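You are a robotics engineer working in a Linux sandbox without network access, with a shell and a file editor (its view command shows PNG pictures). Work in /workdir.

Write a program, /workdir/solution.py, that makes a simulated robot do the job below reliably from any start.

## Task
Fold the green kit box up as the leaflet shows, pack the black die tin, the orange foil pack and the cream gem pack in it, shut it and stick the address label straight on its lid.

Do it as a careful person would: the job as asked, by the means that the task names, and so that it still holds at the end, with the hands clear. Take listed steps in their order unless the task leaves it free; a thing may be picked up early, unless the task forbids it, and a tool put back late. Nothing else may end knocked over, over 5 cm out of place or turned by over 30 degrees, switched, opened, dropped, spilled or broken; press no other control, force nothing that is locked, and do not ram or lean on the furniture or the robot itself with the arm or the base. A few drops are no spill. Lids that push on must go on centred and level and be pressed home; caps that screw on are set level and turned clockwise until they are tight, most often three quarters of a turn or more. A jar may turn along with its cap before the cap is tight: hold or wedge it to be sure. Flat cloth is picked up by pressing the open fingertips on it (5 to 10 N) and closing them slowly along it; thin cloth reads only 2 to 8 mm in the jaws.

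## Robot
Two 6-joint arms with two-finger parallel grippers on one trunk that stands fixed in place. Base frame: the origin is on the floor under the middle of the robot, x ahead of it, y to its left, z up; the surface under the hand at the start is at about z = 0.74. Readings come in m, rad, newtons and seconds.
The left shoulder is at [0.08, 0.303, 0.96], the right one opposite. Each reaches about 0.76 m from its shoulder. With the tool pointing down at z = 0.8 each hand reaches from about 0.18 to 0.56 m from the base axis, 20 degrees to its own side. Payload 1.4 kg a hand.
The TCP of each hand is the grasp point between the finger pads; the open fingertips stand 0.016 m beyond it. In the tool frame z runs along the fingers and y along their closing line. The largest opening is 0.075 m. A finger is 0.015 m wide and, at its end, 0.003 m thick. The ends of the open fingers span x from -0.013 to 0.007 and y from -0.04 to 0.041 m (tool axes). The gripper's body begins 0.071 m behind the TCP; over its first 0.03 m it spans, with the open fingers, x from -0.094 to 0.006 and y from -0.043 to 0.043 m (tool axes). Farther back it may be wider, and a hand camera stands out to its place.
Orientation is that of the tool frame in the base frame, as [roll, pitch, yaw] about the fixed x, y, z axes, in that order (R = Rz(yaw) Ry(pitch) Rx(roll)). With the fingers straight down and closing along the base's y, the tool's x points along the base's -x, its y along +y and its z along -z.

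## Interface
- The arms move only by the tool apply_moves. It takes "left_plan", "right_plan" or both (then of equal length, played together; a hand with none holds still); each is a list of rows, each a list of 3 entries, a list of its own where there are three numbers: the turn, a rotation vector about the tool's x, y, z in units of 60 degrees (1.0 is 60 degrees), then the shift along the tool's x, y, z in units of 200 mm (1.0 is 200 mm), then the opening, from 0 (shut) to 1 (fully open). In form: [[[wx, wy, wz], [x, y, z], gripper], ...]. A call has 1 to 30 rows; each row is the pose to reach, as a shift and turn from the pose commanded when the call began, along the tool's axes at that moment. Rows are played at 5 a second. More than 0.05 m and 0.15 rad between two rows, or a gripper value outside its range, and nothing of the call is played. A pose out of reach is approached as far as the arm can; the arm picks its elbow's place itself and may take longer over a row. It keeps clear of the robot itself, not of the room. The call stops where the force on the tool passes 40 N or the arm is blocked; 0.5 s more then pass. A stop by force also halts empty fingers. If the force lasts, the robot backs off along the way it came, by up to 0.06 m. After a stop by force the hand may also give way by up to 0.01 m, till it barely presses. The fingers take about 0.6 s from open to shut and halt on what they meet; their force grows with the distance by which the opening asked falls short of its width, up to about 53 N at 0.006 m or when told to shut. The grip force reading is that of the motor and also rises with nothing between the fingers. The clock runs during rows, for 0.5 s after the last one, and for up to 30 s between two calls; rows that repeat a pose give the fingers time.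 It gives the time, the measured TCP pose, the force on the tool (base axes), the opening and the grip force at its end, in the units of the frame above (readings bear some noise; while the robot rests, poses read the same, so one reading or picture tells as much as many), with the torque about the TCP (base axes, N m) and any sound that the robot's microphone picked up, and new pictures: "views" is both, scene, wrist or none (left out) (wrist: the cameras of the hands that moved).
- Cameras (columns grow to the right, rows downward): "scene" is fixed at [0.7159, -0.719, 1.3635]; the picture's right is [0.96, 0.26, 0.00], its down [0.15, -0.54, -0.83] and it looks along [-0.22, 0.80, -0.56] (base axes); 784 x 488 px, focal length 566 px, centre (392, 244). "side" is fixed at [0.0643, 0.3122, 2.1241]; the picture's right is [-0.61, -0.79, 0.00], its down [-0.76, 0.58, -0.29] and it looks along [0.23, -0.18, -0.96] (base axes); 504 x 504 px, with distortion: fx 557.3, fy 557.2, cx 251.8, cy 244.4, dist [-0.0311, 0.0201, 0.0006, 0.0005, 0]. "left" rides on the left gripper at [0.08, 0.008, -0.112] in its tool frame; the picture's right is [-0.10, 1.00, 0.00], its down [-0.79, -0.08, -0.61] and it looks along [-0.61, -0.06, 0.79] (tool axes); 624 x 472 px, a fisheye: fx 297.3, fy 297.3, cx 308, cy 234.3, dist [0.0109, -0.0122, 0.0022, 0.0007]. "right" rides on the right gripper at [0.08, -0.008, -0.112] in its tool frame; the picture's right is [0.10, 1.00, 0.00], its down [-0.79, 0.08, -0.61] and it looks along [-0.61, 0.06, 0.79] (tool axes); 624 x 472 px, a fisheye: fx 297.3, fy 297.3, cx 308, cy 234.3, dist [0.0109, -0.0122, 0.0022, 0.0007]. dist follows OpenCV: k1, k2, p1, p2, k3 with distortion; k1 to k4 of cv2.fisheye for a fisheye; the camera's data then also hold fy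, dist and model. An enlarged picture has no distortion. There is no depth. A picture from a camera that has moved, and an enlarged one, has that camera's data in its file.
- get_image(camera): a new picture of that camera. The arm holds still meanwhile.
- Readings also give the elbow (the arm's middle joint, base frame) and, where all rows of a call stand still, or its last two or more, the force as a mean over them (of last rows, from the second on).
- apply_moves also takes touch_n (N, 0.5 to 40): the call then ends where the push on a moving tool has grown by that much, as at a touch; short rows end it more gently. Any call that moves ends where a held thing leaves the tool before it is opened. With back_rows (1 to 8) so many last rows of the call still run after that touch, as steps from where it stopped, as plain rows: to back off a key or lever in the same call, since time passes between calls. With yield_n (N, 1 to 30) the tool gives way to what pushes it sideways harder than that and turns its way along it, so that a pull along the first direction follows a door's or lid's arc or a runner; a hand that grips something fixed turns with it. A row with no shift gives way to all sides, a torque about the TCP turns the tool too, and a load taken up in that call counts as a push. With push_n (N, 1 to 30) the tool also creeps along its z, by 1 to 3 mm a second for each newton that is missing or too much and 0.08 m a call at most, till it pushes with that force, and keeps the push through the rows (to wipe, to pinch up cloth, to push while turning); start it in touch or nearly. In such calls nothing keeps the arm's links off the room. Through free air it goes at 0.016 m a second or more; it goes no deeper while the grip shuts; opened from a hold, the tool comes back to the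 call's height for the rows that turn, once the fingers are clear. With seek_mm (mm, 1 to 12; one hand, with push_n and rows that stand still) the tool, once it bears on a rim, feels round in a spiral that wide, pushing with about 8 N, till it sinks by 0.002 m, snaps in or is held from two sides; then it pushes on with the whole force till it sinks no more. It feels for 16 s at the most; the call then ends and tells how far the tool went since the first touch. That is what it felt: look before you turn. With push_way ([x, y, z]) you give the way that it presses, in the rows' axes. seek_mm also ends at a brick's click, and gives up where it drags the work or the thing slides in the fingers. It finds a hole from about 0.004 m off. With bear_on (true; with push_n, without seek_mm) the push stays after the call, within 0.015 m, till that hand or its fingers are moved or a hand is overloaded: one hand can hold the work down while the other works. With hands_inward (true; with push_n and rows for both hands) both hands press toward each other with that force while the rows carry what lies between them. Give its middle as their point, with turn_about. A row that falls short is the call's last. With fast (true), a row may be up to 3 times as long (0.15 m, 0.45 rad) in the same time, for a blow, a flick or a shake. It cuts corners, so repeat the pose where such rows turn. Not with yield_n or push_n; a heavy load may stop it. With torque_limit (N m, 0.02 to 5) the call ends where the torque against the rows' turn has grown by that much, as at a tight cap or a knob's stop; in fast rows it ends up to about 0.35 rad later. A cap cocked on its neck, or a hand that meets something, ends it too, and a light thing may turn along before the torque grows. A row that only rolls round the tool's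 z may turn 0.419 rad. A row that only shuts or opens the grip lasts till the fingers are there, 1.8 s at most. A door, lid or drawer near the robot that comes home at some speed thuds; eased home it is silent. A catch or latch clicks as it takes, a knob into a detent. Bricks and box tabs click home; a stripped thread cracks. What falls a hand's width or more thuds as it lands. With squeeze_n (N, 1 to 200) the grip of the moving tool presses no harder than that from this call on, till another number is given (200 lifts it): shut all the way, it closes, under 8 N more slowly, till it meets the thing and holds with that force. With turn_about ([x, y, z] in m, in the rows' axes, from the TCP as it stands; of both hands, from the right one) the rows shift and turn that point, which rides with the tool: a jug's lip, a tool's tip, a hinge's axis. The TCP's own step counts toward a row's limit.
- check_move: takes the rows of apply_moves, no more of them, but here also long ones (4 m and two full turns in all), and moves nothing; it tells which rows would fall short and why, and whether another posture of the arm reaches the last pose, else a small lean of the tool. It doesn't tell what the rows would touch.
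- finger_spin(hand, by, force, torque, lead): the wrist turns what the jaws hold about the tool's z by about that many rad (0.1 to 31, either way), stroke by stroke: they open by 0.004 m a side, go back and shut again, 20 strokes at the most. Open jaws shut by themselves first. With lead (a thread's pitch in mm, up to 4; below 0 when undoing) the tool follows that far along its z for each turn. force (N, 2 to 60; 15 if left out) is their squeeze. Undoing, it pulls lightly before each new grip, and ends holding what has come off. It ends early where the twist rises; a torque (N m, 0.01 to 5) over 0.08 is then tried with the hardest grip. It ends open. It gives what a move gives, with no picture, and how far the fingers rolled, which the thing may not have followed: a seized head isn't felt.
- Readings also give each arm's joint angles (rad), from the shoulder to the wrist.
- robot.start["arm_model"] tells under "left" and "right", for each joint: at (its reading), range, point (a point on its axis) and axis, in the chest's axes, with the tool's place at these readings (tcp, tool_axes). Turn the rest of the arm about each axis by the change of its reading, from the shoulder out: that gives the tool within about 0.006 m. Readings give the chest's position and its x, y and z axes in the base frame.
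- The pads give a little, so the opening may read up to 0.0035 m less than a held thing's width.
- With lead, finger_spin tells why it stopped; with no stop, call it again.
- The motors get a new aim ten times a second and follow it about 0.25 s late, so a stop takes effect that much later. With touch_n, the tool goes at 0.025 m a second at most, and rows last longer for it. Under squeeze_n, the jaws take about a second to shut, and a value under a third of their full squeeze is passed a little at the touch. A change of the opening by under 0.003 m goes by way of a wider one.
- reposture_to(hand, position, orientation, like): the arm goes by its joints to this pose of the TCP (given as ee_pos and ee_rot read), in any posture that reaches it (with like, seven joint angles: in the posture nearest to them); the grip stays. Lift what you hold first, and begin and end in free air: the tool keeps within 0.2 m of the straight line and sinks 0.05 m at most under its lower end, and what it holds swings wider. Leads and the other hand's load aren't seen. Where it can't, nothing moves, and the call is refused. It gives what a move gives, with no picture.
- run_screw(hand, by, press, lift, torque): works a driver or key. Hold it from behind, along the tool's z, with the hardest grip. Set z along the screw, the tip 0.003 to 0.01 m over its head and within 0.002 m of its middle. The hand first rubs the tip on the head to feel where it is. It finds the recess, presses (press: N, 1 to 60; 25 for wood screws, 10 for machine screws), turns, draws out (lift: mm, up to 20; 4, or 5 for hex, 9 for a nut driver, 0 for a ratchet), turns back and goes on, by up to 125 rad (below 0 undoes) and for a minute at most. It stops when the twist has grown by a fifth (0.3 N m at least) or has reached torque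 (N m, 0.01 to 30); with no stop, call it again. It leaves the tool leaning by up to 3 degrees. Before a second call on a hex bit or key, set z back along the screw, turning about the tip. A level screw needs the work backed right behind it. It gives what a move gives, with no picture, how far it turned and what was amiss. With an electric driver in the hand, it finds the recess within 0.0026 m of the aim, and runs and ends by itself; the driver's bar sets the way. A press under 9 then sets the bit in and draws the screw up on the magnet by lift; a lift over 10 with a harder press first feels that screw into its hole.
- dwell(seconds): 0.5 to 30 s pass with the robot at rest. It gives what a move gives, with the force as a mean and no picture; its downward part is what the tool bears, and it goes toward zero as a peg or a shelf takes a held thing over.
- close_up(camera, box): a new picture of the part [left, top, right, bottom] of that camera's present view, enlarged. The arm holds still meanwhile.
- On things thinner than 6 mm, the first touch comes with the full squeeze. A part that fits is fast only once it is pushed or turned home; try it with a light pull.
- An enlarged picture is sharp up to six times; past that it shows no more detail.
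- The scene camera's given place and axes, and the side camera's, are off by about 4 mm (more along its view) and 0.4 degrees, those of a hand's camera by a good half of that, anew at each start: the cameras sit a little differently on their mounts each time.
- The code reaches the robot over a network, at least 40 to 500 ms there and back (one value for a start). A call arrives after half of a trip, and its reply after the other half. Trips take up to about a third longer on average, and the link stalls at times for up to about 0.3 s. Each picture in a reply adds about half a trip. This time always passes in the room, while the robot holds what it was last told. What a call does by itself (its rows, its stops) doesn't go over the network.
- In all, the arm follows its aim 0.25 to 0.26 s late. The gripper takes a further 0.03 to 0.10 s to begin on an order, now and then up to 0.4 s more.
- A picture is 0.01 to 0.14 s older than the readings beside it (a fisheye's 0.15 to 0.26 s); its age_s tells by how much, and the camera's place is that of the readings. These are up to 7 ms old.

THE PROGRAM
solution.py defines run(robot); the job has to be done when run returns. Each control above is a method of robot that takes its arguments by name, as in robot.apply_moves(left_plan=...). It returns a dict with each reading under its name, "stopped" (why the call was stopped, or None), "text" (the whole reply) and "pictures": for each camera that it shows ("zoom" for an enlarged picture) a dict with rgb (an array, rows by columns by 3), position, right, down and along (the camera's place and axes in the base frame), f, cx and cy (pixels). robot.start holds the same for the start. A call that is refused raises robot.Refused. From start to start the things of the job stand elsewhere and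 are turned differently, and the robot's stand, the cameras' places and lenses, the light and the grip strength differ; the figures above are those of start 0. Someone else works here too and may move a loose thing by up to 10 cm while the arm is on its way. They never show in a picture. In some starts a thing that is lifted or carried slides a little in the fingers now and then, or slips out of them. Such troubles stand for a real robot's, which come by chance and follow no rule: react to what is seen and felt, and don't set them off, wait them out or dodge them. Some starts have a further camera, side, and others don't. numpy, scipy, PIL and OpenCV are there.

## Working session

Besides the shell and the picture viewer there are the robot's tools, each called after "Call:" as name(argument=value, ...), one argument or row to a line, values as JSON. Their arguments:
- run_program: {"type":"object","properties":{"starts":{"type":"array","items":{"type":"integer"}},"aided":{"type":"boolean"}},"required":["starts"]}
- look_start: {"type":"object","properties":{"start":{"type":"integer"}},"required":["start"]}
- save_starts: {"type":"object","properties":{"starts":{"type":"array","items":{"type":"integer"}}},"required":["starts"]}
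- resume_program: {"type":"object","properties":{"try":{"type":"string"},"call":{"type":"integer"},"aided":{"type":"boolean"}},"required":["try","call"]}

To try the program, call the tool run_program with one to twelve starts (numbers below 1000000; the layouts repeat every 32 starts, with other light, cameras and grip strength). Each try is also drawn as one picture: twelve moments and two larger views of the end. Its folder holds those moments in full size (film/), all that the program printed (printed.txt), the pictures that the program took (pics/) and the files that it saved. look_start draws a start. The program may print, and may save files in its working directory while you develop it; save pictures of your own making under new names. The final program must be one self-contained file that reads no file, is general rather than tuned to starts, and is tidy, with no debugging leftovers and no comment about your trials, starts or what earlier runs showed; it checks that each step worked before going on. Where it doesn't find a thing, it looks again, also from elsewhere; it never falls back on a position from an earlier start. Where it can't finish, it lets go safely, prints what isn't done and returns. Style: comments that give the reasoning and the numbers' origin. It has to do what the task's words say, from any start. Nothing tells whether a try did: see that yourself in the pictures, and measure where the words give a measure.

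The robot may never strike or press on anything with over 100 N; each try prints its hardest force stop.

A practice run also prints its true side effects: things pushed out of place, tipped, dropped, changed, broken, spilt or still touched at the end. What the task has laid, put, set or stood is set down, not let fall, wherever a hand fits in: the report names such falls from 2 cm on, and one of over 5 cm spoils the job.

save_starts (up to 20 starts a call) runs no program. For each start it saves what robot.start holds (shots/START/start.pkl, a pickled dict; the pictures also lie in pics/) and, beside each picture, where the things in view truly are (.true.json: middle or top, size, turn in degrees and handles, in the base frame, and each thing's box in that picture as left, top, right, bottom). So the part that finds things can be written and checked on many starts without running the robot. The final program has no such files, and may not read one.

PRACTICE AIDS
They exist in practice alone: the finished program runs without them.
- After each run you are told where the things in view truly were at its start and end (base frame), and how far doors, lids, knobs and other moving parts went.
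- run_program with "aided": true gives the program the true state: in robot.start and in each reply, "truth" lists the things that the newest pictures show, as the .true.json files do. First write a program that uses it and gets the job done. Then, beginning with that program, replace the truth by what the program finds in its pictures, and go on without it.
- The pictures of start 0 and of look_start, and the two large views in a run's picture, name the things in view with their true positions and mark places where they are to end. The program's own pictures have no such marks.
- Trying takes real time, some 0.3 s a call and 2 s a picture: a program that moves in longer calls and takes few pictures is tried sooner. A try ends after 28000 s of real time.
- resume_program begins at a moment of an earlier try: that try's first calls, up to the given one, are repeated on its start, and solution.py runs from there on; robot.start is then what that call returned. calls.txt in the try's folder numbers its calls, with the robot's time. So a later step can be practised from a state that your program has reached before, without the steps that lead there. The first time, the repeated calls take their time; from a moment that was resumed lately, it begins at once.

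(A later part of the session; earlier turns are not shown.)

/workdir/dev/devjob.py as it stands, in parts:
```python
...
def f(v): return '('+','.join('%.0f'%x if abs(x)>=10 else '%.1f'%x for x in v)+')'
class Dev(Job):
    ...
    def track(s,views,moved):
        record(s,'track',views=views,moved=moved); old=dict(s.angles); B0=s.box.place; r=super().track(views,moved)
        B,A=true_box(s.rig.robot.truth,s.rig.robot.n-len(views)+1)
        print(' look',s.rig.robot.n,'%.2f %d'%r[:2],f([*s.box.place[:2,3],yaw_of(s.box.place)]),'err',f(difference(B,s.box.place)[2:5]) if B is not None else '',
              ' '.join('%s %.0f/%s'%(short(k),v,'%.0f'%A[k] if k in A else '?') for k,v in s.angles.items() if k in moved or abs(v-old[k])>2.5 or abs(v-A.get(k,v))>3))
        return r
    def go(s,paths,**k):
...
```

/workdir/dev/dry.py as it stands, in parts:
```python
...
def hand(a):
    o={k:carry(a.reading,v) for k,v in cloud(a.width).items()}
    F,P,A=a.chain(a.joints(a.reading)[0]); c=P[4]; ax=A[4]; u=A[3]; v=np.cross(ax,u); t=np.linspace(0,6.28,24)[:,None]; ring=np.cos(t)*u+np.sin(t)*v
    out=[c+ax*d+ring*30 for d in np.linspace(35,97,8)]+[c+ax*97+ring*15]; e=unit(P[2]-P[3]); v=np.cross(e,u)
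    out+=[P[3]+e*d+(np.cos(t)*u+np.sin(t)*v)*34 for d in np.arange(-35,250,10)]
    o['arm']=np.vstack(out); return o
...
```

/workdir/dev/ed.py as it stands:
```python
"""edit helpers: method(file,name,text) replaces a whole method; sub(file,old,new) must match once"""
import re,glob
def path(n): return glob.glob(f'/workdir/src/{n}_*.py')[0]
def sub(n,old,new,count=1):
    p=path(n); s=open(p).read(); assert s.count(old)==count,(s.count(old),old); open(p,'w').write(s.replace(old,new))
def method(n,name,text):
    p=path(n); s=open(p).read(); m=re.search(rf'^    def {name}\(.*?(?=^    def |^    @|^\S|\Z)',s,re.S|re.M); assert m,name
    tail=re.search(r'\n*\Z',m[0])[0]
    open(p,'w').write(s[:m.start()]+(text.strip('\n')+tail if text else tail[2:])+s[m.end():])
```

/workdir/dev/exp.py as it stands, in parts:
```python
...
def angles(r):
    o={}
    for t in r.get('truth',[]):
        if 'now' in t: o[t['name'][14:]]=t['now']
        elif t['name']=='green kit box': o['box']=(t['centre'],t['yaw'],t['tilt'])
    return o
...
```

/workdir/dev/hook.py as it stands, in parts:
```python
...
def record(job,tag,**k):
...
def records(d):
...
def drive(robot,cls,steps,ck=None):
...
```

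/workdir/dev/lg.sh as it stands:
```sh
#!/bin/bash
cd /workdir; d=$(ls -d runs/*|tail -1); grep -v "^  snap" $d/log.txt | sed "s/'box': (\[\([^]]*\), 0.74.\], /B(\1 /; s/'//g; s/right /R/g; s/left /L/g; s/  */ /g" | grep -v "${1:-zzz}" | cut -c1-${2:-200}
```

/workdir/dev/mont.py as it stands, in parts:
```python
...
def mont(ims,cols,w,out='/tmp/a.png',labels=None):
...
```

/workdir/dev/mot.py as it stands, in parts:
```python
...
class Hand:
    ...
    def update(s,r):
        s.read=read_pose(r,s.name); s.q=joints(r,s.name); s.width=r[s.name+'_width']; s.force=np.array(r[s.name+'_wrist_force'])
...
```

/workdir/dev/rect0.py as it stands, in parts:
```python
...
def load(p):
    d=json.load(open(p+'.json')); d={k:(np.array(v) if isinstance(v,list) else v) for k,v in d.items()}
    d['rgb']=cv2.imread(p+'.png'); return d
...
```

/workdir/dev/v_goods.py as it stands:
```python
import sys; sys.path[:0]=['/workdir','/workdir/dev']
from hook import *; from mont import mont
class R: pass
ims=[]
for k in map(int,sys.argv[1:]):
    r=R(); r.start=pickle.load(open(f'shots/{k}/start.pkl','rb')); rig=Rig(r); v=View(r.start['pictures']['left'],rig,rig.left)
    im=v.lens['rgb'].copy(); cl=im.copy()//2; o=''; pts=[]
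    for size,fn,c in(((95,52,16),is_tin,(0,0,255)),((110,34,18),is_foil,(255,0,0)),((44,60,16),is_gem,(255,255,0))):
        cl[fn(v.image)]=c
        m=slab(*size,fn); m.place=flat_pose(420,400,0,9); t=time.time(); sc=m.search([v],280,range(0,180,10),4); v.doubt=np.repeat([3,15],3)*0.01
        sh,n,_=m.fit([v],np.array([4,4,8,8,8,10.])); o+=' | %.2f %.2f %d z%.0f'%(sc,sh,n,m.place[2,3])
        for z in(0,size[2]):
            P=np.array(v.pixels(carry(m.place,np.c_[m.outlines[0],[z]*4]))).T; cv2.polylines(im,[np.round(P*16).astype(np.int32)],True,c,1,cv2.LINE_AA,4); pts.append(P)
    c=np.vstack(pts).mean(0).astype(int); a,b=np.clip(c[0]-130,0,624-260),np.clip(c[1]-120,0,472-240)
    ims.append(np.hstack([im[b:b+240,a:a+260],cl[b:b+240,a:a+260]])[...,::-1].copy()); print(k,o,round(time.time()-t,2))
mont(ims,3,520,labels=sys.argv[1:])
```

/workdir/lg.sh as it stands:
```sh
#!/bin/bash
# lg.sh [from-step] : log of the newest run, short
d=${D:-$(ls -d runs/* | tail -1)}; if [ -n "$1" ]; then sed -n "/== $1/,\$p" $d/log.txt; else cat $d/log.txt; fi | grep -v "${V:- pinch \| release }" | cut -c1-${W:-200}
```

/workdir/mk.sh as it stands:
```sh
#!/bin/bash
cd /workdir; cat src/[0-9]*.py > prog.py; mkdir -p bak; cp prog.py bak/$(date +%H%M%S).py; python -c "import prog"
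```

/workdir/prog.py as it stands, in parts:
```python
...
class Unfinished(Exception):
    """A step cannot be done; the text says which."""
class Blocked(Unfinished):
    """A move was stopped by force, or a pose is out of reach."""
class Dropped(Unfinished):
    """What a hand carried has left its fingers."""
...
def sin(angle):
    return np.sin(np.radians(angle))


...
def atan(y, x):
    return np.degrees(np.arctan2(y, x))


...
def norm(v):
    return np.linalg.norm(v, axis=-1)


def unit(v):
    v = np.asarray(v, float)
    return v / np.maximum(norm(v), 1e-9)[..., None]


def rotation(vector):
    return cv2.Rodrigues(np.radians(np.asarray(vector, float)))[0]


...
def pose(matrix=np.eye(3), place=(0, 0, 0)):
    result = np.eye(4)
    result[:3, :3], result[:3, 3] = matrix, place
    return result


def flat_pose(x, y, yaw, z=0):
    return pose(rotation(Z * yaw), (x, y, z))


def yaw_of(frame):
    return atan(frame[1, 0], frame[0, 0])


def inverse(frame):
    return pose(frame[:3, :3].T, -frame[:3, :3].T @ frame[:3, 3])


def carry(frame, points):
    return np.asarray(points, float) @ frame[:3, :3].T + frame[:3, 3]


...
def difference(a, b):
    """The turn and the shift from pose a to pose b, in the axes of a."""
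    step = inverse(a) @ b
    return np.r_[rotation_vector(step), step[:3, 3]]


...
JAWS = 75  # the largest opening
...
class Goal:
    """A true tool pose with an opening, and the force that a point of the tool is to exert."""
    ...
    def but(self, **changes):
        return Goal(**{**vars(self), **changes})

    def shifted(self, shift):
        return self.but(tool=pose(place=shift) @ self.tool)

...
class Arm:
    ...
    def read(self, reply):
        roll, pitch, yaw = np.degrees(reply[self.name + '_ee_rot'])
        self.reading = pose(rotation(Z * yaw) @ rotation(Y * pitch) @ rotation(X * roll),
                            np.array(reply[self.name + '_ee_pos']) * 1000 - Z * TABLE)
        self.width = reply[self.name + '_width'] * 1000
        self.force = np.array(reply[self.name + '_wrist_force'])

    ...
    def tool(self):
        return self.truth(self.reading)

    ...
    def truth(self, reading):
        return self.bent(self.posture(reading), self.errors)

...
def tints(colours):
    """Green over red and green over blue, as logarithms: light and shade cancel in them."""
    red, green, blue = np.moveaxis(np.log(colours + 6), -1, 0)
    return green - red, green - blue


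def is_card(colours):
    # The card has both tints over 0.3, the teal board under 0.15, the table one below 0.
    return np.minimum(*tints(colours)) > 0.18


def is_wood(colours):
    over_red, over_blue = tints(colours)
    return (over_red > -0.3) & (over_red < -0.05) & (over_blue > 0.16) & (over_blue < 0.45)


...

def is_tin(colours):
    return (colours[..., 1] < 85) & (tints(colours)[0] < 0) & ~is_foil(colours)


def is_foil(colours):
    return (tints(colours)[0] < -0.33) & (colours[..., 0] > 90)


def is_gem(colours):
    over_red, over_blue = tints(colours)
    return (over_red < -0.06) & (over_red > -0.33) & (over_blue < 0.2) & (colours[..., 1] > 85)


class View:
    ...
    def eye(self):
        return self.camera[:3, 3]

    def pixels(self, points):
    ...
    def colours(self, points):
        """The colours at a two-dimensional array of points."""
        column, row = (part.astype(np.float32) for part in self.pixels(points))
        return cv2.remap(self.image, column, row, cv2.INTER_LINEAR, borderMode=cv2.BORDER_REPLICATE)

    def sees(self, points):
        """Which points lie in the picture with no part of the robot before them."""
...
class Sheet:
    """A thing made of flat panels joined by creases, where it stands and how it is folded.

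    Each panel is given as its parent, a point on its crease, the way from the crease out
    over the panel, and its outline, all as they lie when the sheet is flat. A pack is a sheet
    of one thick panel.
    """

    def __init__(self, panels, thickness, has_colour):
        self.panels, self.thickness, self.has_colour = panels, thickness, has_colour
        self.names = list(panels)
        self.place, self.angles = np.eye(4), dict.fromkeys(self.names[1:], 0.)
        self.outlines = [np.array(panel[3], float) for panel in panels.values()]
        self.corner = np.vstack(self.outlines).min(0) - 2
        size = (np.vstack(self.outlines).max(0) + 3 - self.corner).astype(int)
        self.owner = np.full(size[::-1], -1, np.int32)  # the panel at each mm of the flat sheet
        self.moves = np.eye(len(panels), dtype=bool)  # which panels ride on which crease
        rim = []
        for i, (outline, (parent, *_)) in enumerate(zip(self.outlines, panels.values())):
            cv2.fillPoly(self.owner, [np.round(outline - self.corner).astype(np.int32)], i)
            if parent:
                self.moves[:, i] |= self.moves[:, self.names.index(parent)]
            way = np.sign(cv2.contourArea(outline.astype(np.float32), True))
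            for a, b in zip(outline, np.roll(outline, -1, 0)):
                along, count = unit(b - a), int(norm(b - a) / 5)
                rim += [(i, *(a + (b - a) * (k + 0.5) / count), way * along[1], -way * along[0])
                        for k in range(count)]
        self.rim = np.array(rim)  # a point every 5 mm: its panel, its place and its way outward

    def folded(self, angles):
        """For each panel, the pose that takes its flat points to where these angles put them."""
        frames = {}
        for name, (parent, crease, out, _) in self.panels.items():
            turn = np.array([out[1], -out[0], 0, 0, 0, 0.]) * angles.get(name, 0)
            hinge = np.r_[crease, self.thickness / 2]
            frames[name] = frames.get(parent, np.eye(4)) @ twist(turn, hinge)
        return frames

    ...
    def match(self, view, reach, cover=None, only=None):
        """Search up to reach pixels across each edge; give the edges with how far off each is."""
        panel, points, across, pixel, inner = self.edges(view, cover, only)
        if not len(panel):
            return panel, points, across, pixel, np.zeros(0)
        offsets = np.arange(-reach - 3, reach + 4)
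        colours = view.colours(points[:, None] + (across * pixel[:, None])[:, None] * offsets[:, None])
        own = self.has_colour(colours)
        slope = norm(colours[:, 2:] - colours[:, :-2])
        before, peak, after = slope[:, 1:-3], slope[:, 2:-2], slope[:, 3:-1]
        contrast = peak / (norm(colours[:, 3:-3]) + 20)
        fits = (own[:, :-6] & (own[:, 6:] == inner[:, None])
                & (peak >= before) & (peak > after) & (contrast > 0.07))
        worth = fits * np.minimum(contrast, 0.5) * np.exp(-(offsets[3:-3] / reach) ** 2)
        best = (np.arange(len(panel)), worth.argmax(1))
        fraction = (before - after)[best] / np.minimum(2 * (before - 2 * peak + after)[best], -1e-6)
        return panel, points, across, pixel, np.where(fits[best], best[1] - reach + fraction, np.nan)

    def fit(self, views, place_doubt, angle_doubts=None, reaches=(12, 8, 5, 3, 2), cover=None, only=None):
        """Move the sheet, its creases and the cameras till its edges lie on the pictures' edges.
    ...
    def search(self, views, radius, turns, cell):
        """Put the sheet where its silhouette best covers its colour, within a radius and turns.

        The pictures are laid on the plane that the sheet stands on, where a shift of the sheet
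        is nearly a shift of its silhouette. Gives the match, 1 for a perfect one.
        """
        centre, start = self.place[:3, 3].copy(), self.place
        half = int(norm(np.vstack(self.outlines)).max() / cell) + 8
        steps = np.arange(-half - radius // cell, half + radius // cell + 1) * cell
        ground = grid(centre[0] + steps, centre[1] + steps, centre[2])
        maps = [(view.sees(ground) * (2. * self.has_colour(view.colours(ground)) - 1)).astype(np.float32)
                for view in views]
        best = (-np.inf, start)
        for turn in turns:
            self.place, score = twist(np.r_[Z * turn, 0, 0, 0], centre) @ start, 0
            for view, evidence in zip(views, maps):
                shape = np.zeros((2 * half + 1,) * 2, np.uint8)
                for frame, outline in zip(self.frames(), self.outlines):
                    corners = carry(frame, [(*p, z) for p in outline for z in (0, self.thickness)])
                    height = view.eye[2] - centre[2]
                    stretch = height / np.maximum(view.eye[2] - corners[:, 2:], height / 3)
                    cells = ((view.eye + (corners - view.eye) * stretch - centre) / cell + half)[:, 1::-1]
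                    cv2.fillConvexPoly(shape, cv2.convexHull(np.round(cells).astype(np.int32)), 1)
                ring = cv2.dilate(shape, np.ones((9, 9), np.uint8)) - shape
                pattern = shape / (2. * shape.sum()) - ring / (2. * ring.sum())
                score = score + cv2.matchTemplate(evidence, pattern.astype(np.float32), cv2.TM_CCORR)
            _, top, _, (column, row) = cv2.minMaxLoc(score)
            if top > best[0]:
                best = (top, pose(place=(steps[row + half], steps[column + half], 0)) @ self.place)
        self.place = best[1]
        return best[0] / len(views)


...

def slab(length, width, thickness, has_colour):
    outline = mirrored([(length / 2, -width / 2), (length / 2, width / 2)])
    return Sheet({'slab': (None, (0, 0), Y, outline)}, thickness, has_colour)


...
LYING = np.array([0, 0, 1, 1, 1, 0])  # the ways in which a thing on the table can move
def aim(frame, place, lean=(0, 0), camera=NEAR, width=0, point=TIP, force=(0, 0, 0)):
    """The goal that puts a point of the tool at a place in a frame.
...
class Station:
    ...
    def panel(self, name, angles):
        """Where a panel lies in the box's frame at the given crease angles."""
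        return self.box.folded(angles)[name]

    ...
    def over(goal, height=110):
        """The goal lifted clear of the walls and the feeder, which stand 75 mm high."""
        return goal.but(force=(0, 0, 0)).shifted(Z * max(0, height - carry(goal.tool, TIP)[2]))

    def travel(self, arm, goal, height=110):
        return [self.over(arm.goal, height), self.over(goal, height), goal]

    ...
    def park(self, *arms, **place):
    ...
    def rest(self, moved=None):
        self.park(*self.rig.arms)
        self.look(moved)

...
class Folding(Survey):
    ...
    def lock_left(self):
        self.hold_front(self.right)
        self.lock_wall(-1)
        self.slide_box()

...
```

View /tmp/a.png

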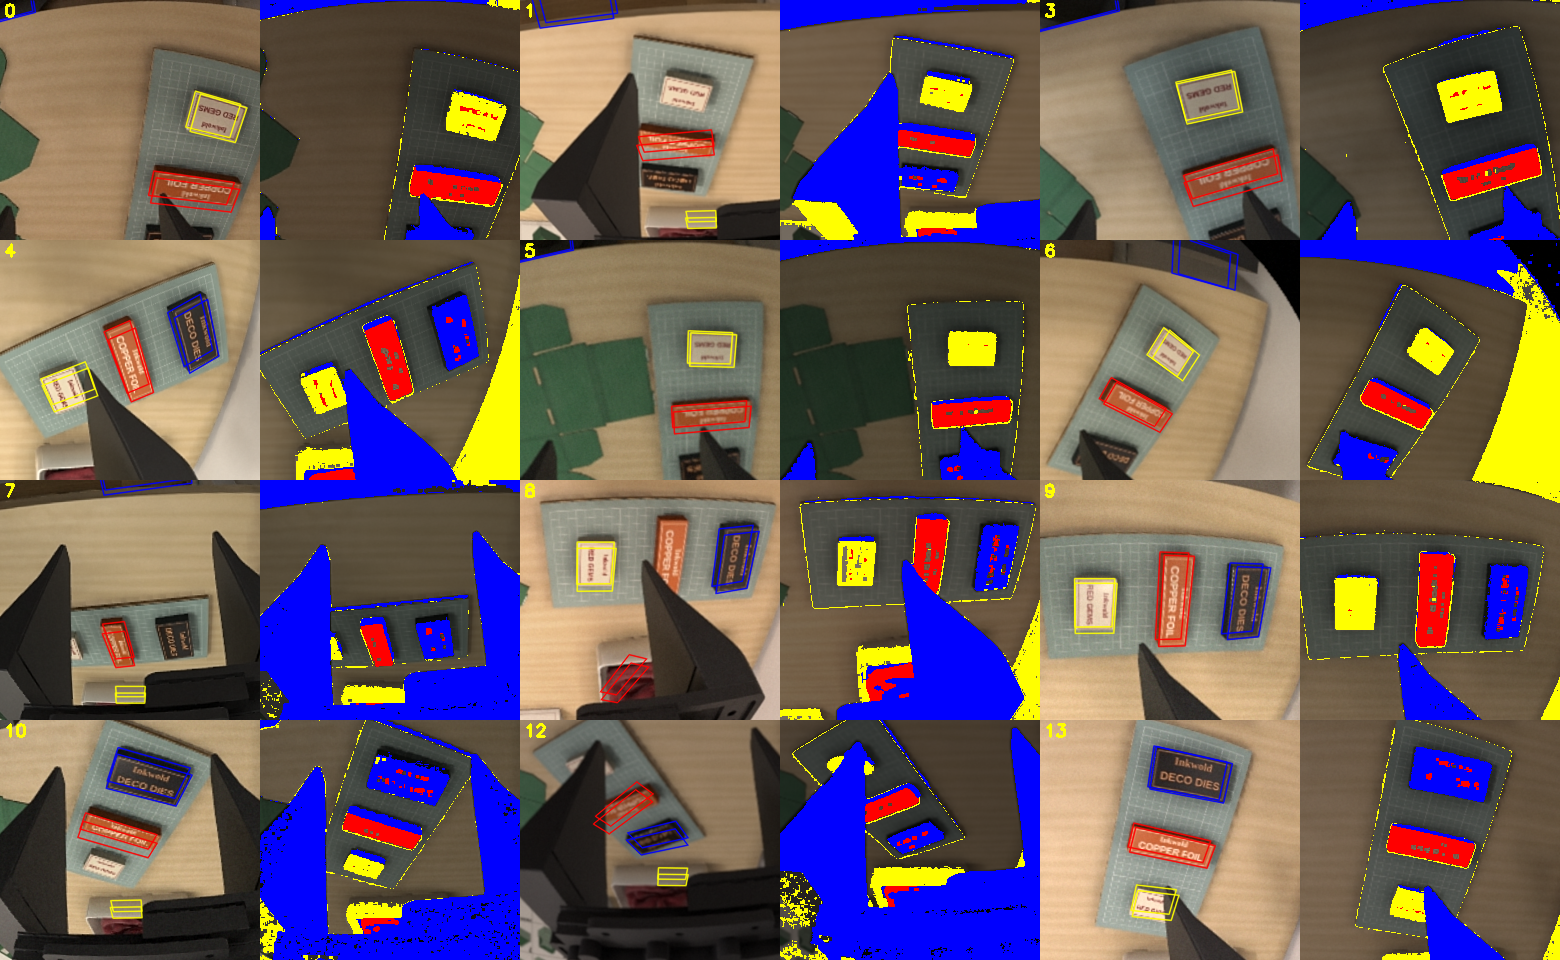

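```bash
cd /workdir && python - <<'E'
import sys; sys.path.insert(0,'dev')
from ed import *
sub(3,'''def is_tin(colours):
    return (colours[..., 1] < 85) & (tints(colours)[0] < 0) & ~is_foil(colours)


def is_foil(colours):
    return (tints(colours)[0] < -0.33) & (colours[..., 0] > 90)


def is_gem(colours):
    over_red, over_blue = tints(colours)
    return (over_red < -0.06) & (over_red > -0.33) & (over_blue < 0.2) & (colours[..., 1] > 85)
''','''def is_ground(colours):
    """What the goods may lie on: card, the table or the teal board, which is no redder than green."""
    return is_card(colours) | (colours[..., 1] > 65) & (is_wood(colours) | (tints(colours)[0] > -0.03))


def is_tin(colours):
    return (colours[..., 0] < 105) & ~is_ground(colours)


def is_foil(colours):
    return (tints(colours)[0] < -0.3) & (tints(colours)[1] > 0.18) & (colours[..., 0] > 70)


def is_gem(colours):
    return (tints(colours)[0] > -0.3) & (colours[..., 1] > 70) & ~is_ground(colours)
''')
sub(3,'''    of one thick panel.
    """

    def __init__(self, panels, thickness, has_colour):
        self.panels, self.thickness, self.has_colour = panels, thickness, has_colour
''','''    of one thick panel. Around it lies any colour but its own, unless around tells which.
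    """

    def __init__(self, panels, thickness, has_colour, around=None):
        self.panels, self.thickness = panels, thickness
        self.has_colour, self.around = has_colour, around
''')
sub(3,'''    def folded(self, angles):''','''    def is_outside(self, colours):
        return self.around(colours) if getattr(self, 'around', None) else ~self.has_colour(colours)

    def folded(self, angles):''')
sub(3,"own = self.has_colour(colours)\n","own = ~self.is_outside(colours)\n")
sub(3,'''        maps = [(view.sees(ground) * (2. * self.has_colour(view.colours(ground)) - 1)).astype(np.float32)
                for view in views]
''','''        maps = [[view.sees(ground) * (test(view.colours(ground)) - np.float32(0.5))
                 for test in (self.has_colour, self.is_outside)] for view in views]
''')
sub(3,'''                pattern = shape / (2. * shape.sum()) - ring / (2. * ring.sum())
                score = score + cv2.matchTemplate(evidence, pattern.astype(np.float32), cv2.TM_CCORR)
''','''                for part, test in zip((shape, ring), evidence):
                    score = score + cv2.matchTemplate(test, part.astype(np.float32), cv2.TM_CCORR) / part.sum()
''')
sub(3,"def slab(length, width, thickness, has_colour):","def slab(length, width, thickness, *colours):")
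sub(3,"thickness, has_colour)\n\n\ndef sided","thickness, *colours)\n\n\ndef sided")
s=open('dev/v_goods.py').read().replace("slab(*size,fn)","slab(*size,fn,is_ground)").replace("cl=im.copy()//2;","cl=im.copy()//2; cl[~is_ground(v.image)]=255;")
open('dev/v_goods.py','w').write(s)
E
./mk.sh && python dev/v_goods.py 0 3 4 5 6 8 9 10 13 14 18 19
```

```text
0  | 0.31 0.16 3 z9 | 0.60 0.83 40 z11 | 0.70 0.80 32 z5 0.04
3  | 0.30 0.75 21 z3 | 0.60 0.98 55 z10 | 0.72 0.95 38 z7 0.05
4  | 0.79 1.00 58 z5 | 0.68 0.95 53 z6 | 0.43 0.50 12 z6 0.04
5  | 0.29 0.89 24 z4 | 0.72 0.91 49 z6 | 0.77 1.00 40 z-1 0.05
6  | 0.41 0.49 18 z8 | 0.67 0.61 34 z4 | 0.78 0.88 35 z10 0.05
8  | 0.63 0.95 55 z8 | 0.43 0.94 33 z6 | 0.73 0.80 32 z11 0.05
9  | 0.74 1.00 58 z11 | 0.69 1.00 56 z11 | 0.81 0.78 31 z13 0.05
10  | 0.71 0.74 43 z9 | 0.42 0.92 46 z10 | 0.38 0.26 7 z7 0.05
13  | 0.74 1.00 58 z10 | 0.70 1.00 56 z11 | 0.49 0.55 12 z10 0.05
14  | 0.32 0.11 5 z5 | 0.26 0.75 21 z6 | 0.48 0.50 20 z14 0.05
18  | 0.63 0.86 49 z3 | 0.56 1.00 38 z4 | 0.84 0.50 20 z7 0.05
19  | 0.59 0.98 47 z4 | 0.20 0.00 0 z9 | 0.36 0.23 9 z12 0.05
```

View /tmp/a.png

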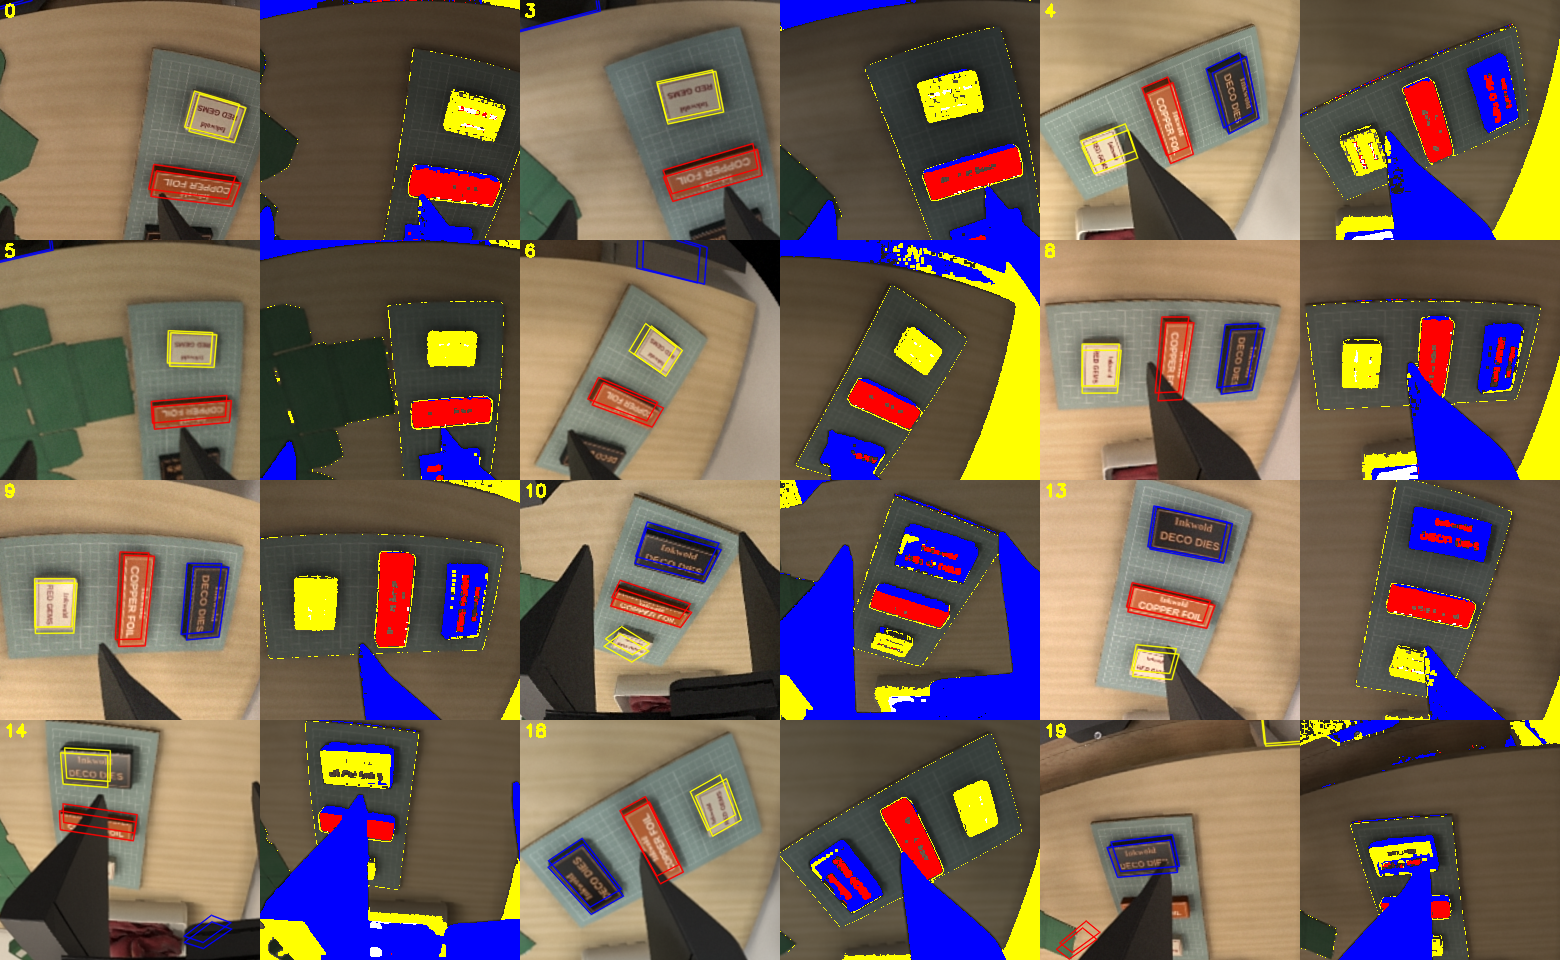

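```bash
cd /workdir && python - <<'E'
import sys; sys.path.insert(0,'dev')
from ed import *
sub(3,'''    return (colours[..., 0] < 105) & ~is_ground(colours)
''','''    return ~is_ground(colours) & ~is_foil(colours)  # its black may glare as bright as the table
''')
sub(3,"(colours[..., 0] > 70)\n\n\ndef is_gem","(colours[..., 0] > 90)\n\n\ndef is_gem")
E
cat > src/6_pack.py <<'E'

BOARD = 9  # the height of the board that the goods lie on
HALF_TURN = flat_pose(0, 0, 180)


class Good:
    """One of the goods: its model, and where and how it goes into the box.

    The jaws close across its width. The hand's bulk is on the side away from its camera, so
    the hand is pitched to clear the side wall; lean tilts it away from the upright lid.
    """

    def __init__(self, name, size, has_colour, spot, pitches, lean=0):
        self.name, self.size, self.spot, self.pitches, self.lean = name, size, spot, pitches, lean
        self.model, self.seen = slab(*size, has_colour, is_ground), False

    def corners(self, place):
        return carry(place, [(*corner, z) for corner in self.model.outlines[0] for z in (0, self.size[2])])


def kit_goods():
    """Side by side they leave room for the fingers, and for the wings and the flap at the walls."""
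    return [Good('die tin', (95, 52, 16), is_tin, (25, -15), (16, 34)),
            Good('foil pack', (110, 34, 18), is_foil, (18, 37), (16, 34), 22),
            Good('gem pack', (44, 60, 16), is_gem, (-50, -12), (8, 26))]


class Packing(Folding):
    """Laying the goods on the box's floor, with the left hand."""

    def pack_goods(self):
        self.park(self.right, x=260)
        for good in kit_goods():
            self.pack(good)
        self.rest()

    def pack(self, good):
        self.find_good(good)
        for _ in range(4):
            try:
                self.lay(good, self.pick(good))
            except (Blocked, Dropped):
                self.go({self.left: [self.left.goal.but(width=min(JAWS, self.left.width + 8))]}, squeeze_n=200)
            self.find_good(good)
            corners = carry(inverse(self.box.place), good.corners(good.model.place))
            # The wings come down 84 mm from the middle, the flap 55 mm in front of it.
            if (abs(corners - (0, 3, 30)) < (82, 58, 38)).all():
                return
        raise Unfinished(f'the {good.name} is not in the box')

    def spot_good(self, good, views, radius):
        """Search about where the good was last; tells if its colour, size and edges are there."""
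        model, before, fits = good.model, good.model.place, []
        model.place = flat_pose(*before[:2, 3], 0, BOARD / 2)
        score, found = model.search(views, radius, range(0, 180, 6), 3), model.place
        for turn in (0, 90):  # with its shaded sides the gem pack looks nearly square
            model.place = found @ flat_pose(0, 0, turn)
            share, count, _ = model.fit(views, LYING * (0, 0, 8, 8, 8, 0) + (1, 1, 0, 0, 0, 5),
                                        reaches=(16, 12, 8, 5, 3, 2), cover=self.box)
            fits.append((share * count, share, model.place))
        worth, share, place = max(fits, key=lambda fit: fit[0])
        there = score > 0.35 and share > 0.55 and worth > 12 and abs(place[2, 3] - 10) < 20
        model.place = flat_pose(*place[:2, 3], yaw_of(place), max(0, place[2, 3])) if there else before
        good.seen |= there
        return there

    def find_good(self, good):
        """Look where the good was last, then over the left of the table and into the box."""
        arm, box = self.left, self.box.place[:2, 3]
        spots = [(430, 420), (330, 330), (500, 300), (400, 530), box, box + (-20, 150)]
        for x, y in [good.model.place[:2, 3]] * good.seen + spots:
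            near_box = y - box[1] < 130
            # The fingers hide what lies straight ahead of them, so the camera goes above the spot.
            back = np.array([-0.3, 1, 0]) if near_box else arm.foot - (x, y, 0)
            goal = aim(np.eye(4), (x - 25 * near_box, y, 135) - unit(back) * 30, (-12 * near_box, 0), back)
            self.go({arm: self.travel(arm, goal, 135)}, rest=1)
            views = [self.rig.view('left')]
            if near_box:
                self.track(views + [self.rig.view('scene')], {})
            good.model.place = flat_pose(x, y, 0)
            if self.spot_good(good, views, 180):
                return
        raise Unfinished(f'the {good.name} is nowhere to be seen')

    def plan_grasp(self, good):
        """The grasp in reach that is most like the hand's pose in the box."""
        least, most = good.pitches
        choices = []
        for place in (good.model.place, good.model.place @ HALF_TURN):
            for pitch in range(least - 8, most + 9, 4):
                for roll in range(-12, 13, 3):
                    grasp = aim(place, (-4, 0, 6 + abs(sin(roll)) * good.size[1] / 6), (-pitch, roll), -X,
                                min(JAWS, good.size[1] + 22), (6, 0, 16))
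                    # The room's wall stands close beside the table's left end.
                    camera = carry(grasp.tool, (105, 0, -130))
                    cost = (abs(pitch - least) + 3 * abs(roll) + 3 * max(0, least - pitch, pitch - most)
                            + max(0, camera[1] - 620) / 3 + max(0, 190 - camera[0]))
                    choices.append((cost, grasp))
        for _, grasp in sorted(choices, key=lambda choice: choice[0]):
            if self.left.reaches(grasp, grasp.shifted(Z * 50)):
                return grasp
        raise Unfinished(f'the {good.name} is out of reach')

    def pick(self, good):
        """Take the good up; gives its pose in the tool's frame."""
        arm = self.left
        for _ in range(4):  # it may be moved while the hand is on its way
            grasp, before = self.plan_grasp(good), good.model.place
            self.go({arm: self.travel(arm, grasp.shifted(Z * 50))}, rest=1)
            if not self.spot_good(good, [self.rig.view('left')], 120):
                self.find_good(good)
            elif norm(good.model.place[:2, 3] - before[:2, 3]) < 15:
                break
        grasp = self.plan_grasp(good)
        self.go({arm: [grasp.shifted(Z * 25), grasp]}, step=12)
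        self.go({arm: [grasp.but(width=0)]}, squeeze_n=20)
        if abs(arm.width + 1 - good.size[1]) > 4:
            raise Blocked(f'the jaws missed the {good.name}')
        # The pads square the good to themselves, and centre it between them.
        held = inverse(arm.tool) @ good.model.place
        held = held @ HALF_TURN if held[0, 0] > 0 else held
        pitch = atan(held[2, 0], -held[0, 0])
        return pose(rotation(Y * (180 + pitch)), held[:3, 3] * (1, 0, 1))

    def lay(self, good, held):
        arm, width = self.left, good.size[1]

        def there(z, part=1, x=good.spot[0]):
            # Where the hand cannot be pitched as it needs, the good comes down on one end first.
            pitch = atan(held[2, 0], -held[0, 0])
            tilt = rotation(X * good.lean * part) @ rotation(Y * (pitch - np.clip(pitch, *good.pitches)))
            spot = pose(tilt, (x, good.spot[1] * part - 10 * (1 - part), 0))
            spot[2, 3] = 3 + z - good.corners(spot)[:, 2].min()
            return Goal(self.box.place @ spot @ inverse(held), 0)

        self.go({arm: [self.over(arm.goal, 100), there(95, 0, -200), there(90, 0)]}, rest=1, carrying=True)
        held = self.in_hand(good, held)
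        self.go({arm: [there(55, 0.5), there(12)]}, carrying=True)
        self.go({arm: [there(1)]}, step=5)
        good.model.place = self.box.place @ flat_pose(*good.spot, 0, 3)
        self.go({arm: [there(1).but(width=width + 5)]}, squeeze_n=200)
        self.go({arm: [goal.but(width=width + 5) for goal in (there(25), there(60, 0.5), there(100, 0))]})

    def in_hand(self, good, held):
        """See whether the good has slid or swung between the pads, and where the box now is."""
        arm, views = self.left, [self.rig.view('left'), self.rig.view('scene')]
        if abs(arm.width + 1 - good.size[1]) > 4:
            raise Dropped(good.name)
        self.track(views, {})
        good.model.place = arm.tool @ held
        share, count, _ = good.model.fit(views[:1], np.array([10, 0.5, 0.5, 1, 12, 5]), reaches=(36, 24, 12, 8, 5, 3, 2))
        return inverse(arm.tool) @ good.model.place if share > 0.5 and count > 12 else held
E
python - <<'E'
s=open('/workdir/dev/devjob.py').read()
s+='''    def tr(s,good):
        k=[k for k in s.rig.robot.truth if k.endswith(good.name)]; t=s.rig.robot.truth[k[0]] if k else None
        if not t or t['n']<s.rig.robot.n-2: return 'unseen'
        c=carry(good.model.place,(0,0,good.size[2]/2)); return 'err '+f(c-(np.array(t['centre'])*1000-Z*740))+' %.1f'%((yaw_of(good.model.place)-t['yaw']+(90 if 'gem' in good.name else 0)+90)%180-90)
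    def spot_good(s,good,views,radius):
        record(s,'good',views=views,good=good.name,gplace=good.model.place,radius=radius); r=super().spot_good(good,views,radius); P=good.model.place; Q=inverse(s.box.place)@P
        print(' spot',s.rig.robot.n,good.name,r,f([*P[:3,3],yaw_of(P)]),'inbox'+f([*Q[:3,3],(yaw_of(Q)+90)%180-90]) if norm(Q[:2,3])<130 else '',s.tr(good)); return r
    def in_hand(s,good,held):
        h=super().in_hand(good,held); print(' in_hand',f(difference(held,h)),'pitch %.0f'%atan(h[2,0],-h[0,0]),s.tr(good)); return h
'''
open('/workdir/dev/devjob.py','w').write(s)
E
cat src/9_run.py; ./mk.sh && cat > solution.py <<'E'
import sys; sys.path[:0]=['/workdir','/workdir/dev']
from devjob import *
def run(robot): drive(robot,Dev,['pack_goods'],'/workdir/runs/074_start0/lock_left.pkl')
E
python - <<'E'
import sys; sys.path[:0]=['/workdir','/workdir/dev']
from hook import *
for p in(16,-5,30):
    g=aim(np.eye(4),(-4,0,6),(-p,0),-X,50,(6,0,16)); held=inverse(g.tool); pitch=atan(held[2,0],-held[0,0]); print(pitch,abs(rotation(Y*(180+pitch))-held[:3,:3]).max())
    T=rotation(Y*(pitch-20))@g.tool[:3,:3]; print(' tool pitch if clipped to 20',atan(T[0,2],-T[2,2]))
E
```

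```text
class Job(Shutting):
    pass
16.0 1.6653345369377348e-16
 tool pitch if clipped to 20 19.999999999999996
-5.0 4.440892098500626e-16
 tool pitch if clipped to 20 20.000000000000004
29.999999999999996 1.6653345369377348e-16
 tool pitch if clipped to 20 20.0
```

Call:
resume_program(
  try="074_start0",
  call=284,
  aided=true,
)

```text
start 0: the program ran to its end; ended at 484 s after 15 calls; force stops 0; side effects: none; picture: runs/075_start0/film.png
truly, at the start (base frame, m): green kit box middle [0.503, 0.025, 0.741], turned 60.0 degrees; black die tin middle [0.539, 0.431, 0.757], turned -96.0 degrees; green kit box inside top [0.5, 0.027, 0.743], turned 60.0 degrees; orange foil pack middle [0.446, 0.447, 0.758], turned -100.0 degrees; cream gem pack middle [0.357, 0.462, 0.757], turned -103.0 degrees; address label middle [0.499, -0.299, 0.815], turned -83.0 degrees; green kit box right lid wing middle [0.393, 0.217, 0.741], turned to 0.0 degrees (shut 90.0, open 0.0); kit goods board middle [0.446, 0.447, 0.744], turned -100.0 degrees; green kit box tuck flap middle [0.259, 0.164, 0.741], turned to -0.0 degrees (shut 90.0, open 0.0); green kit box right back ear middle [0.482, 0.178, 0.741], turned to 0.0 degrees (shut 90.0, open 0.0); green kit box lid middle [0.338, 0.119, 0.741], turned to 0.0 degrees (shut 90.0, open 0.0); label feeder middle [0.537, -0.294, 0.777], turned -83.0 degrees; green kit box left inner wall middle [0.4, -0.156, 0.741], turned to 0.0 degrees (shut 90.0, open 0.0); green kit box back wall middle [0.419, 0.072, 0.741], turned to -0.0 degrees (shut 90.0, open 0.0); green kit box left wall top middle [0.418, -0.124, 0.741], turned to 0.0 degrees (shut 90.0, open 0.0); green kit box right inner wall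 middle [0.606, 0.205, 0.741], turned to 0.0 degrees (shut 90.0, open 0.0)
truly, at the end (base frame, m): green kit box middle [0.38, 0.027, 0.741], turned -87.0 degrees; black die tin middle [0.376, -0.008, 0.751], turned 95.0 degrees; green kit box inside top [0.384, 0.027, 0.743], turned -87.0 degrees; orange foil pack middle [0.446, 0.447, 0.758], turned -100.0 degrees; cream gem pack middle [0.357, 0.462, 0.757], turned -103.0 degrees; address label middle [0.499, -0.299, 0.815], turned -83.0 degrees; green kit box right wall top middle [0.386, -0.068, 0.811], turned to 85.8 degrees (shut 90.0, open 0.0); green kit box lid middle [0.455, 0.031, 0.87], turned to -0.2 degrees (shut 90.0, open 0.0); green kit box right inner wall middle [0.385, -0.065, 0.777], turned to 93.6 degrees (shut 90.0, open 0.0); green kit box right outer wall middle [0.386, -0.072, 0.776], turned to 89.6 degrees (shut 90.0, open 0.0); green kit box front wall middle [0.318, 0.023, 0.776], turned to 89.5 degrees (shut 90.0, open 0.0); green kit box right back ear middle [0.423, -0.066, 0.777], turned to 89.7 degrees (shut 90.0, open 0.0); green kit box right front ear middle [0.351, -0.07, 0.775], turned to 89.5 degrees (shut 90.0, open 0.0); green kit box back wall middle [0.445, 0.031, 0.776], turned to 84.0 degrees (shut 90.0, open 0.0); green kit box right lid wing middle [0.462, -0.081, 0.87], turned to 0.3 degrees (shut 90.0, open 0.0); green kit box left wall top middle [0.374, 0.122, 0.811], turned to 85.8 degrees (shut 90.0, open 0.0)
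truly, parts that move: green kit box right lid wing turns from 90 (shut) to 0 (open) degrees: 0 at the start, 0 to 0.4 on the way, 0.3 at the end; green kit box tuck flap turns from 90 (shut) to 0 (open) degrees: -0 at the start, -0 to -0 on the way, -0 at the end; green kit box right back ear turns from 90 (shut) to 0 (open) degrees: 0 at the start, 0 to 90 on the way, 89.7 at the end; green kit box lid turns from 90 (shut) to 0 (open) degrees: 0 at the start, -0.2 to 0 on the way, -0.2 at the end; green kit box left inner wall turns from 90 (shut) to 0 (open) degrees: 0 at the start, 0 to 136.6 on the way, 93.6 at the end; green kit box back wall turns from 90 (shut) to 0 (open) degrees: -0 at the start, -0 to 87.1 on the way, 84 at the end; green kit box left wall top turns from 90 (shut) to 0 (open) degrees: 0 at the start, -1.3 to 85.8 on the way, 85.8 at the end; green kit box right inner wall turns from 90 (shut) to 0 (open) degrees: 0 at the start, 0 to 138.3 on the way, 93.6 at the end
```

```bash
cd /workdir && ./lg.sh
```

```text
  . 286 find_good L (-418,78,135) e(0.9,0.7,0.1) r0 F(1,-6,-1) w0.0
 spot 287 die tin True (552,411,1.5,82)  err (13,-20,-7.5) -2.1
  . 288 pick L (-395,170,58) e(1.9,0.6,-1) r0 F(-1,1,1) w74.0
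 spot 289 die tin True (547,415,4.8,82)  err (8.1,-16,-4.2) -1.6
  . 290 pick L (-399,166,11) e(0.2,-0.1,1.9) r0 F(1,1,1) w74.0
  . 291 pick L (-399,166,11) e(0.4,0.5,-0.2) r0 F(1,-4,-0) w51.9
  . 293 lay L (26,-10,101) e(0.8,-1.3,1.1) r0 F(-3,-4,-0) w51.9
 look 295 0.62 452 (384,6.1,-89) err (-1.0,21,-3.7) 
 in_hand (0.0,3.9,0.3,-3.7,-1.4,10) pitch 20 err (-5.7,-11,4.6) -1.7
  . 296 lay L (30,-14,13) e(-1,0.6,2.4) r0 F(0,-0,0) w51.9
  . 297 lay L (30,-14,1.5) e(-0.8,0.9,4) r0 F(-1,-0,5) w51.9
  . 298 lay L (30,-14,1.5) e(0.1,0,3) r0 F(-2,-1,3) w57.0
  . 299 lay L (30,-8.6,101) e(-0.3,0,-0.5) r0 F(-2,-1,-2) w56.8
FAILED TypeError("can't multiply sequence by non-int of type 'numpy.bool'") ['pack_goods:1448', 'pack:1458', 'find_good:1485']
== failed call 299 t 484
```

```bash
cd /workdir && cat dev/v_track.py; cat > dev/v_hand.py <<'E'
import sys; sys.path[:0]=['/workdir','/workdir/dev']
from hook import *; from mont import mont
def draw(im,v,m,reach=4,cover=None):
    panel,points,across,pixel,miss=m.match(v,reach,cover); u,w=v.pixels(points)
    for a,b,k in zip(u,w,miss): cv2.circle(im,(int((a+.5)*2*16),int((b+.5)*2*16)),24,(0,255,255) if abs(k)<1.5 else (255,0,255),-1,cv2.LINE_AA,4)
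def big(v): return cv2.resize(np.clip(v.lens['rgb'][...,::-1]*1.3,0,255).astype(np.uint8),None,fx=2,fy=2)
if __name__=='__main__':
    d=sys.argv[1]; job=pickle.load(open(d+'/failed.pkl','rb'))[0]; ims=[]; G={g.name:g for g in kit_goods()}
    for r in records(d):
        job.box.place=r['place']; job.angles.update(r['angles']); v=r['views'][0]
        if r['tag']=='good':
            g=G[r['good']]; g.model.place=r['gplace']; job.spot_good(g,r['views'],r['radius']); im=big(v); draw(im,v,g.model)
        else:
            job.track(r['views'],r['moved']); im=big(v); draw(im,v,job.box)
        ims.append(im)
    mont(ims,3,660)
E
python dev/v_hand.py runs/075_start0
```

```text
import sys; sys.path[:0]=['/workdir','/workdir/dev']
from devjob import *
from show import *
def jobat(r):
    j=Job.__new__(Job); j.box=kit_box(); j.angles=j.box.angles; j.box.place=r['place']; j.angles.update(r['angles']); return j
if __name__=='__main__':
    ns=[int(x) for x in sys.argv[2:]]; ims=[]; prev=None
    for r in records(sys.argv[1]):
        if r['tag']!='track' or ns and r['n'] not in ns: continue
        j=jobat(r)
        if prev and ns and r['n']-prev[1]<12: j.box.place=prev[0].box.place; j.angles.update(prev[0].angles)
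        old=dict(j.angles); t=time.time(); q=j.track(r['views'],r['moved']); prev=j,r['n']; B,A=true_box(r['truth'],r['n']-2)
        print(r['n'],'%.1fs %.2f %d'%(time.time()-t,*q[:2]),f([*j.box.place[:2,3],yaw_of(j.box.place)]),'err',f(difference(B,j.box.place)[2:5]) if B is not None else '',' '.join('%s %.0f/%s'%(short(k),v,'%.0f'%A[k] if k in A else '?') for k,v in j.angles.items() if (k in r['moved'] and len(r['moved'])<9) or abs(v-old[k])>2.5 or abs(v-A.get(k,v))>3))
        ims+=[overlay(v,[j.box]) for v in r['views']]
    if ns: sheet(ims,3,620)
```

View /tmp/a.png

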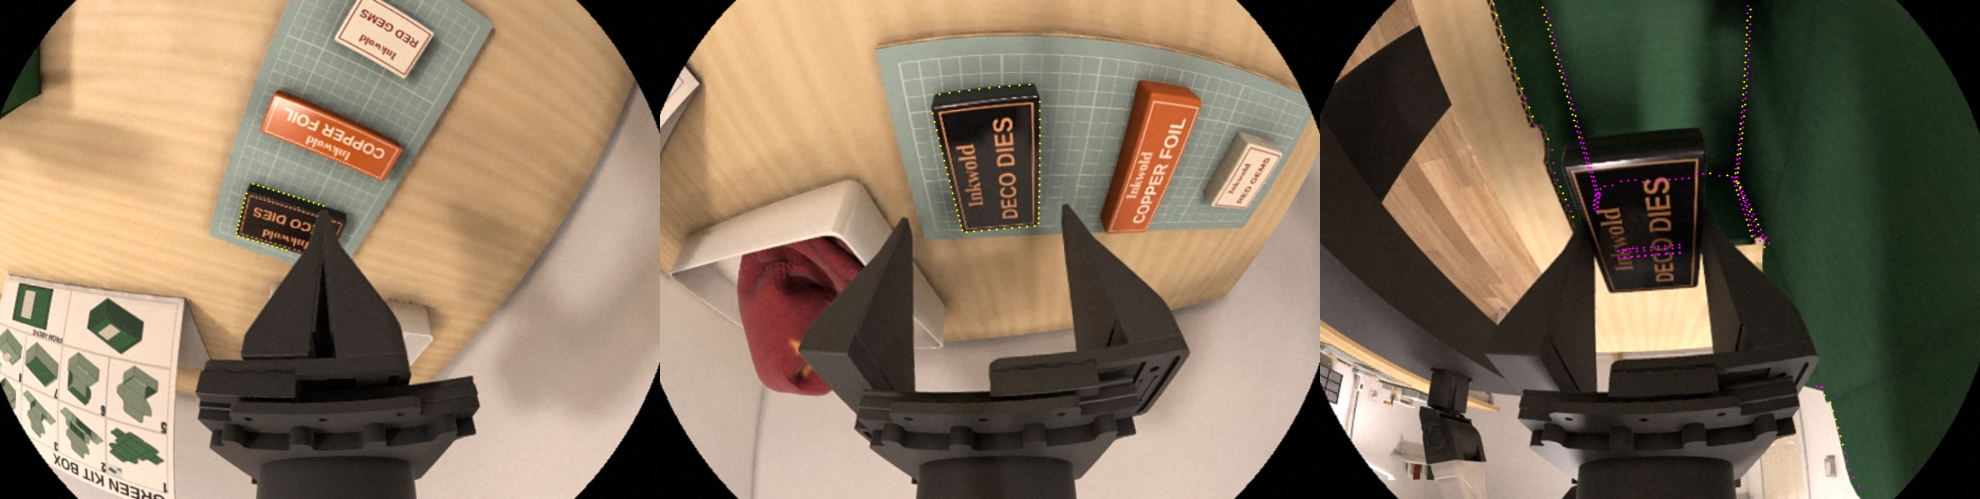

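```bash
cd /workdir && cat > /tmp/t.py <<'E'
import sys; sys.path[:0]=['/workdir','/workdir/dev']
from v_hand import *
from devjob import f
R=list(records('runs/075_start0')); r=R[2]; v=r['views'][0]; arm=r['arms'][0]
ims=[]
for size in((95,52,16),(93.5,50.5,16),(93,50,15)):
    m=slab(*size,is_tin,is_ground); v1=R[1]['views'][0]; c=v1.camera; m.place=flat_pose(547,415,82,8); q=m.fit([v1],np.array([1,1,8,8,8,8.])); v1.camera=c; print('hover',f(m.place[:3,3]),q[:2])
    g=aim(flat_pose(547,415,82,4.8),(-4,0,6),(-16,0),-X,0,(6,0,16)); g2=aim(flat_pose(547,415,82+180,4.8),(-4,0,6),(-16,0),-X,0,(6,0,16))
    held=inverse(g.tool)@m.place; m.place=arm.tool@held; c=v.camera
    im=big(v); draw(im,v,m,8); ims.append(im[200:700,400:850])
    q=m.fit([v],np.array([10,.5,.5,1,12,5]),reaches=(36,24,12,8,5,3,2)); print(f(difference(arm.tool@held,m.place)),q[:2])
    im=big(v); draw(im,v,m); ims.append(im[200:700,400:850]); v.camera=c
mont(ims[:4],4,450)
E
python /tmp/t.py
```

```text
hover (547,415,4.9) (1.0, 58)
(0.1,3.7,0.2,-1.7,-1.4,8.6) (0.4, 12)
hover (547,412,8.2) (1.0, 56)
(0.1,4.1,0.2,-2.3,-1.5,8.0) (0.41935483870967744, 13)
hover (546,411,10) (1.0, 56)
(0.1,4.1,0.2,-2.5,-1.4,7.7) (0.45161290322580644, 14)
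```

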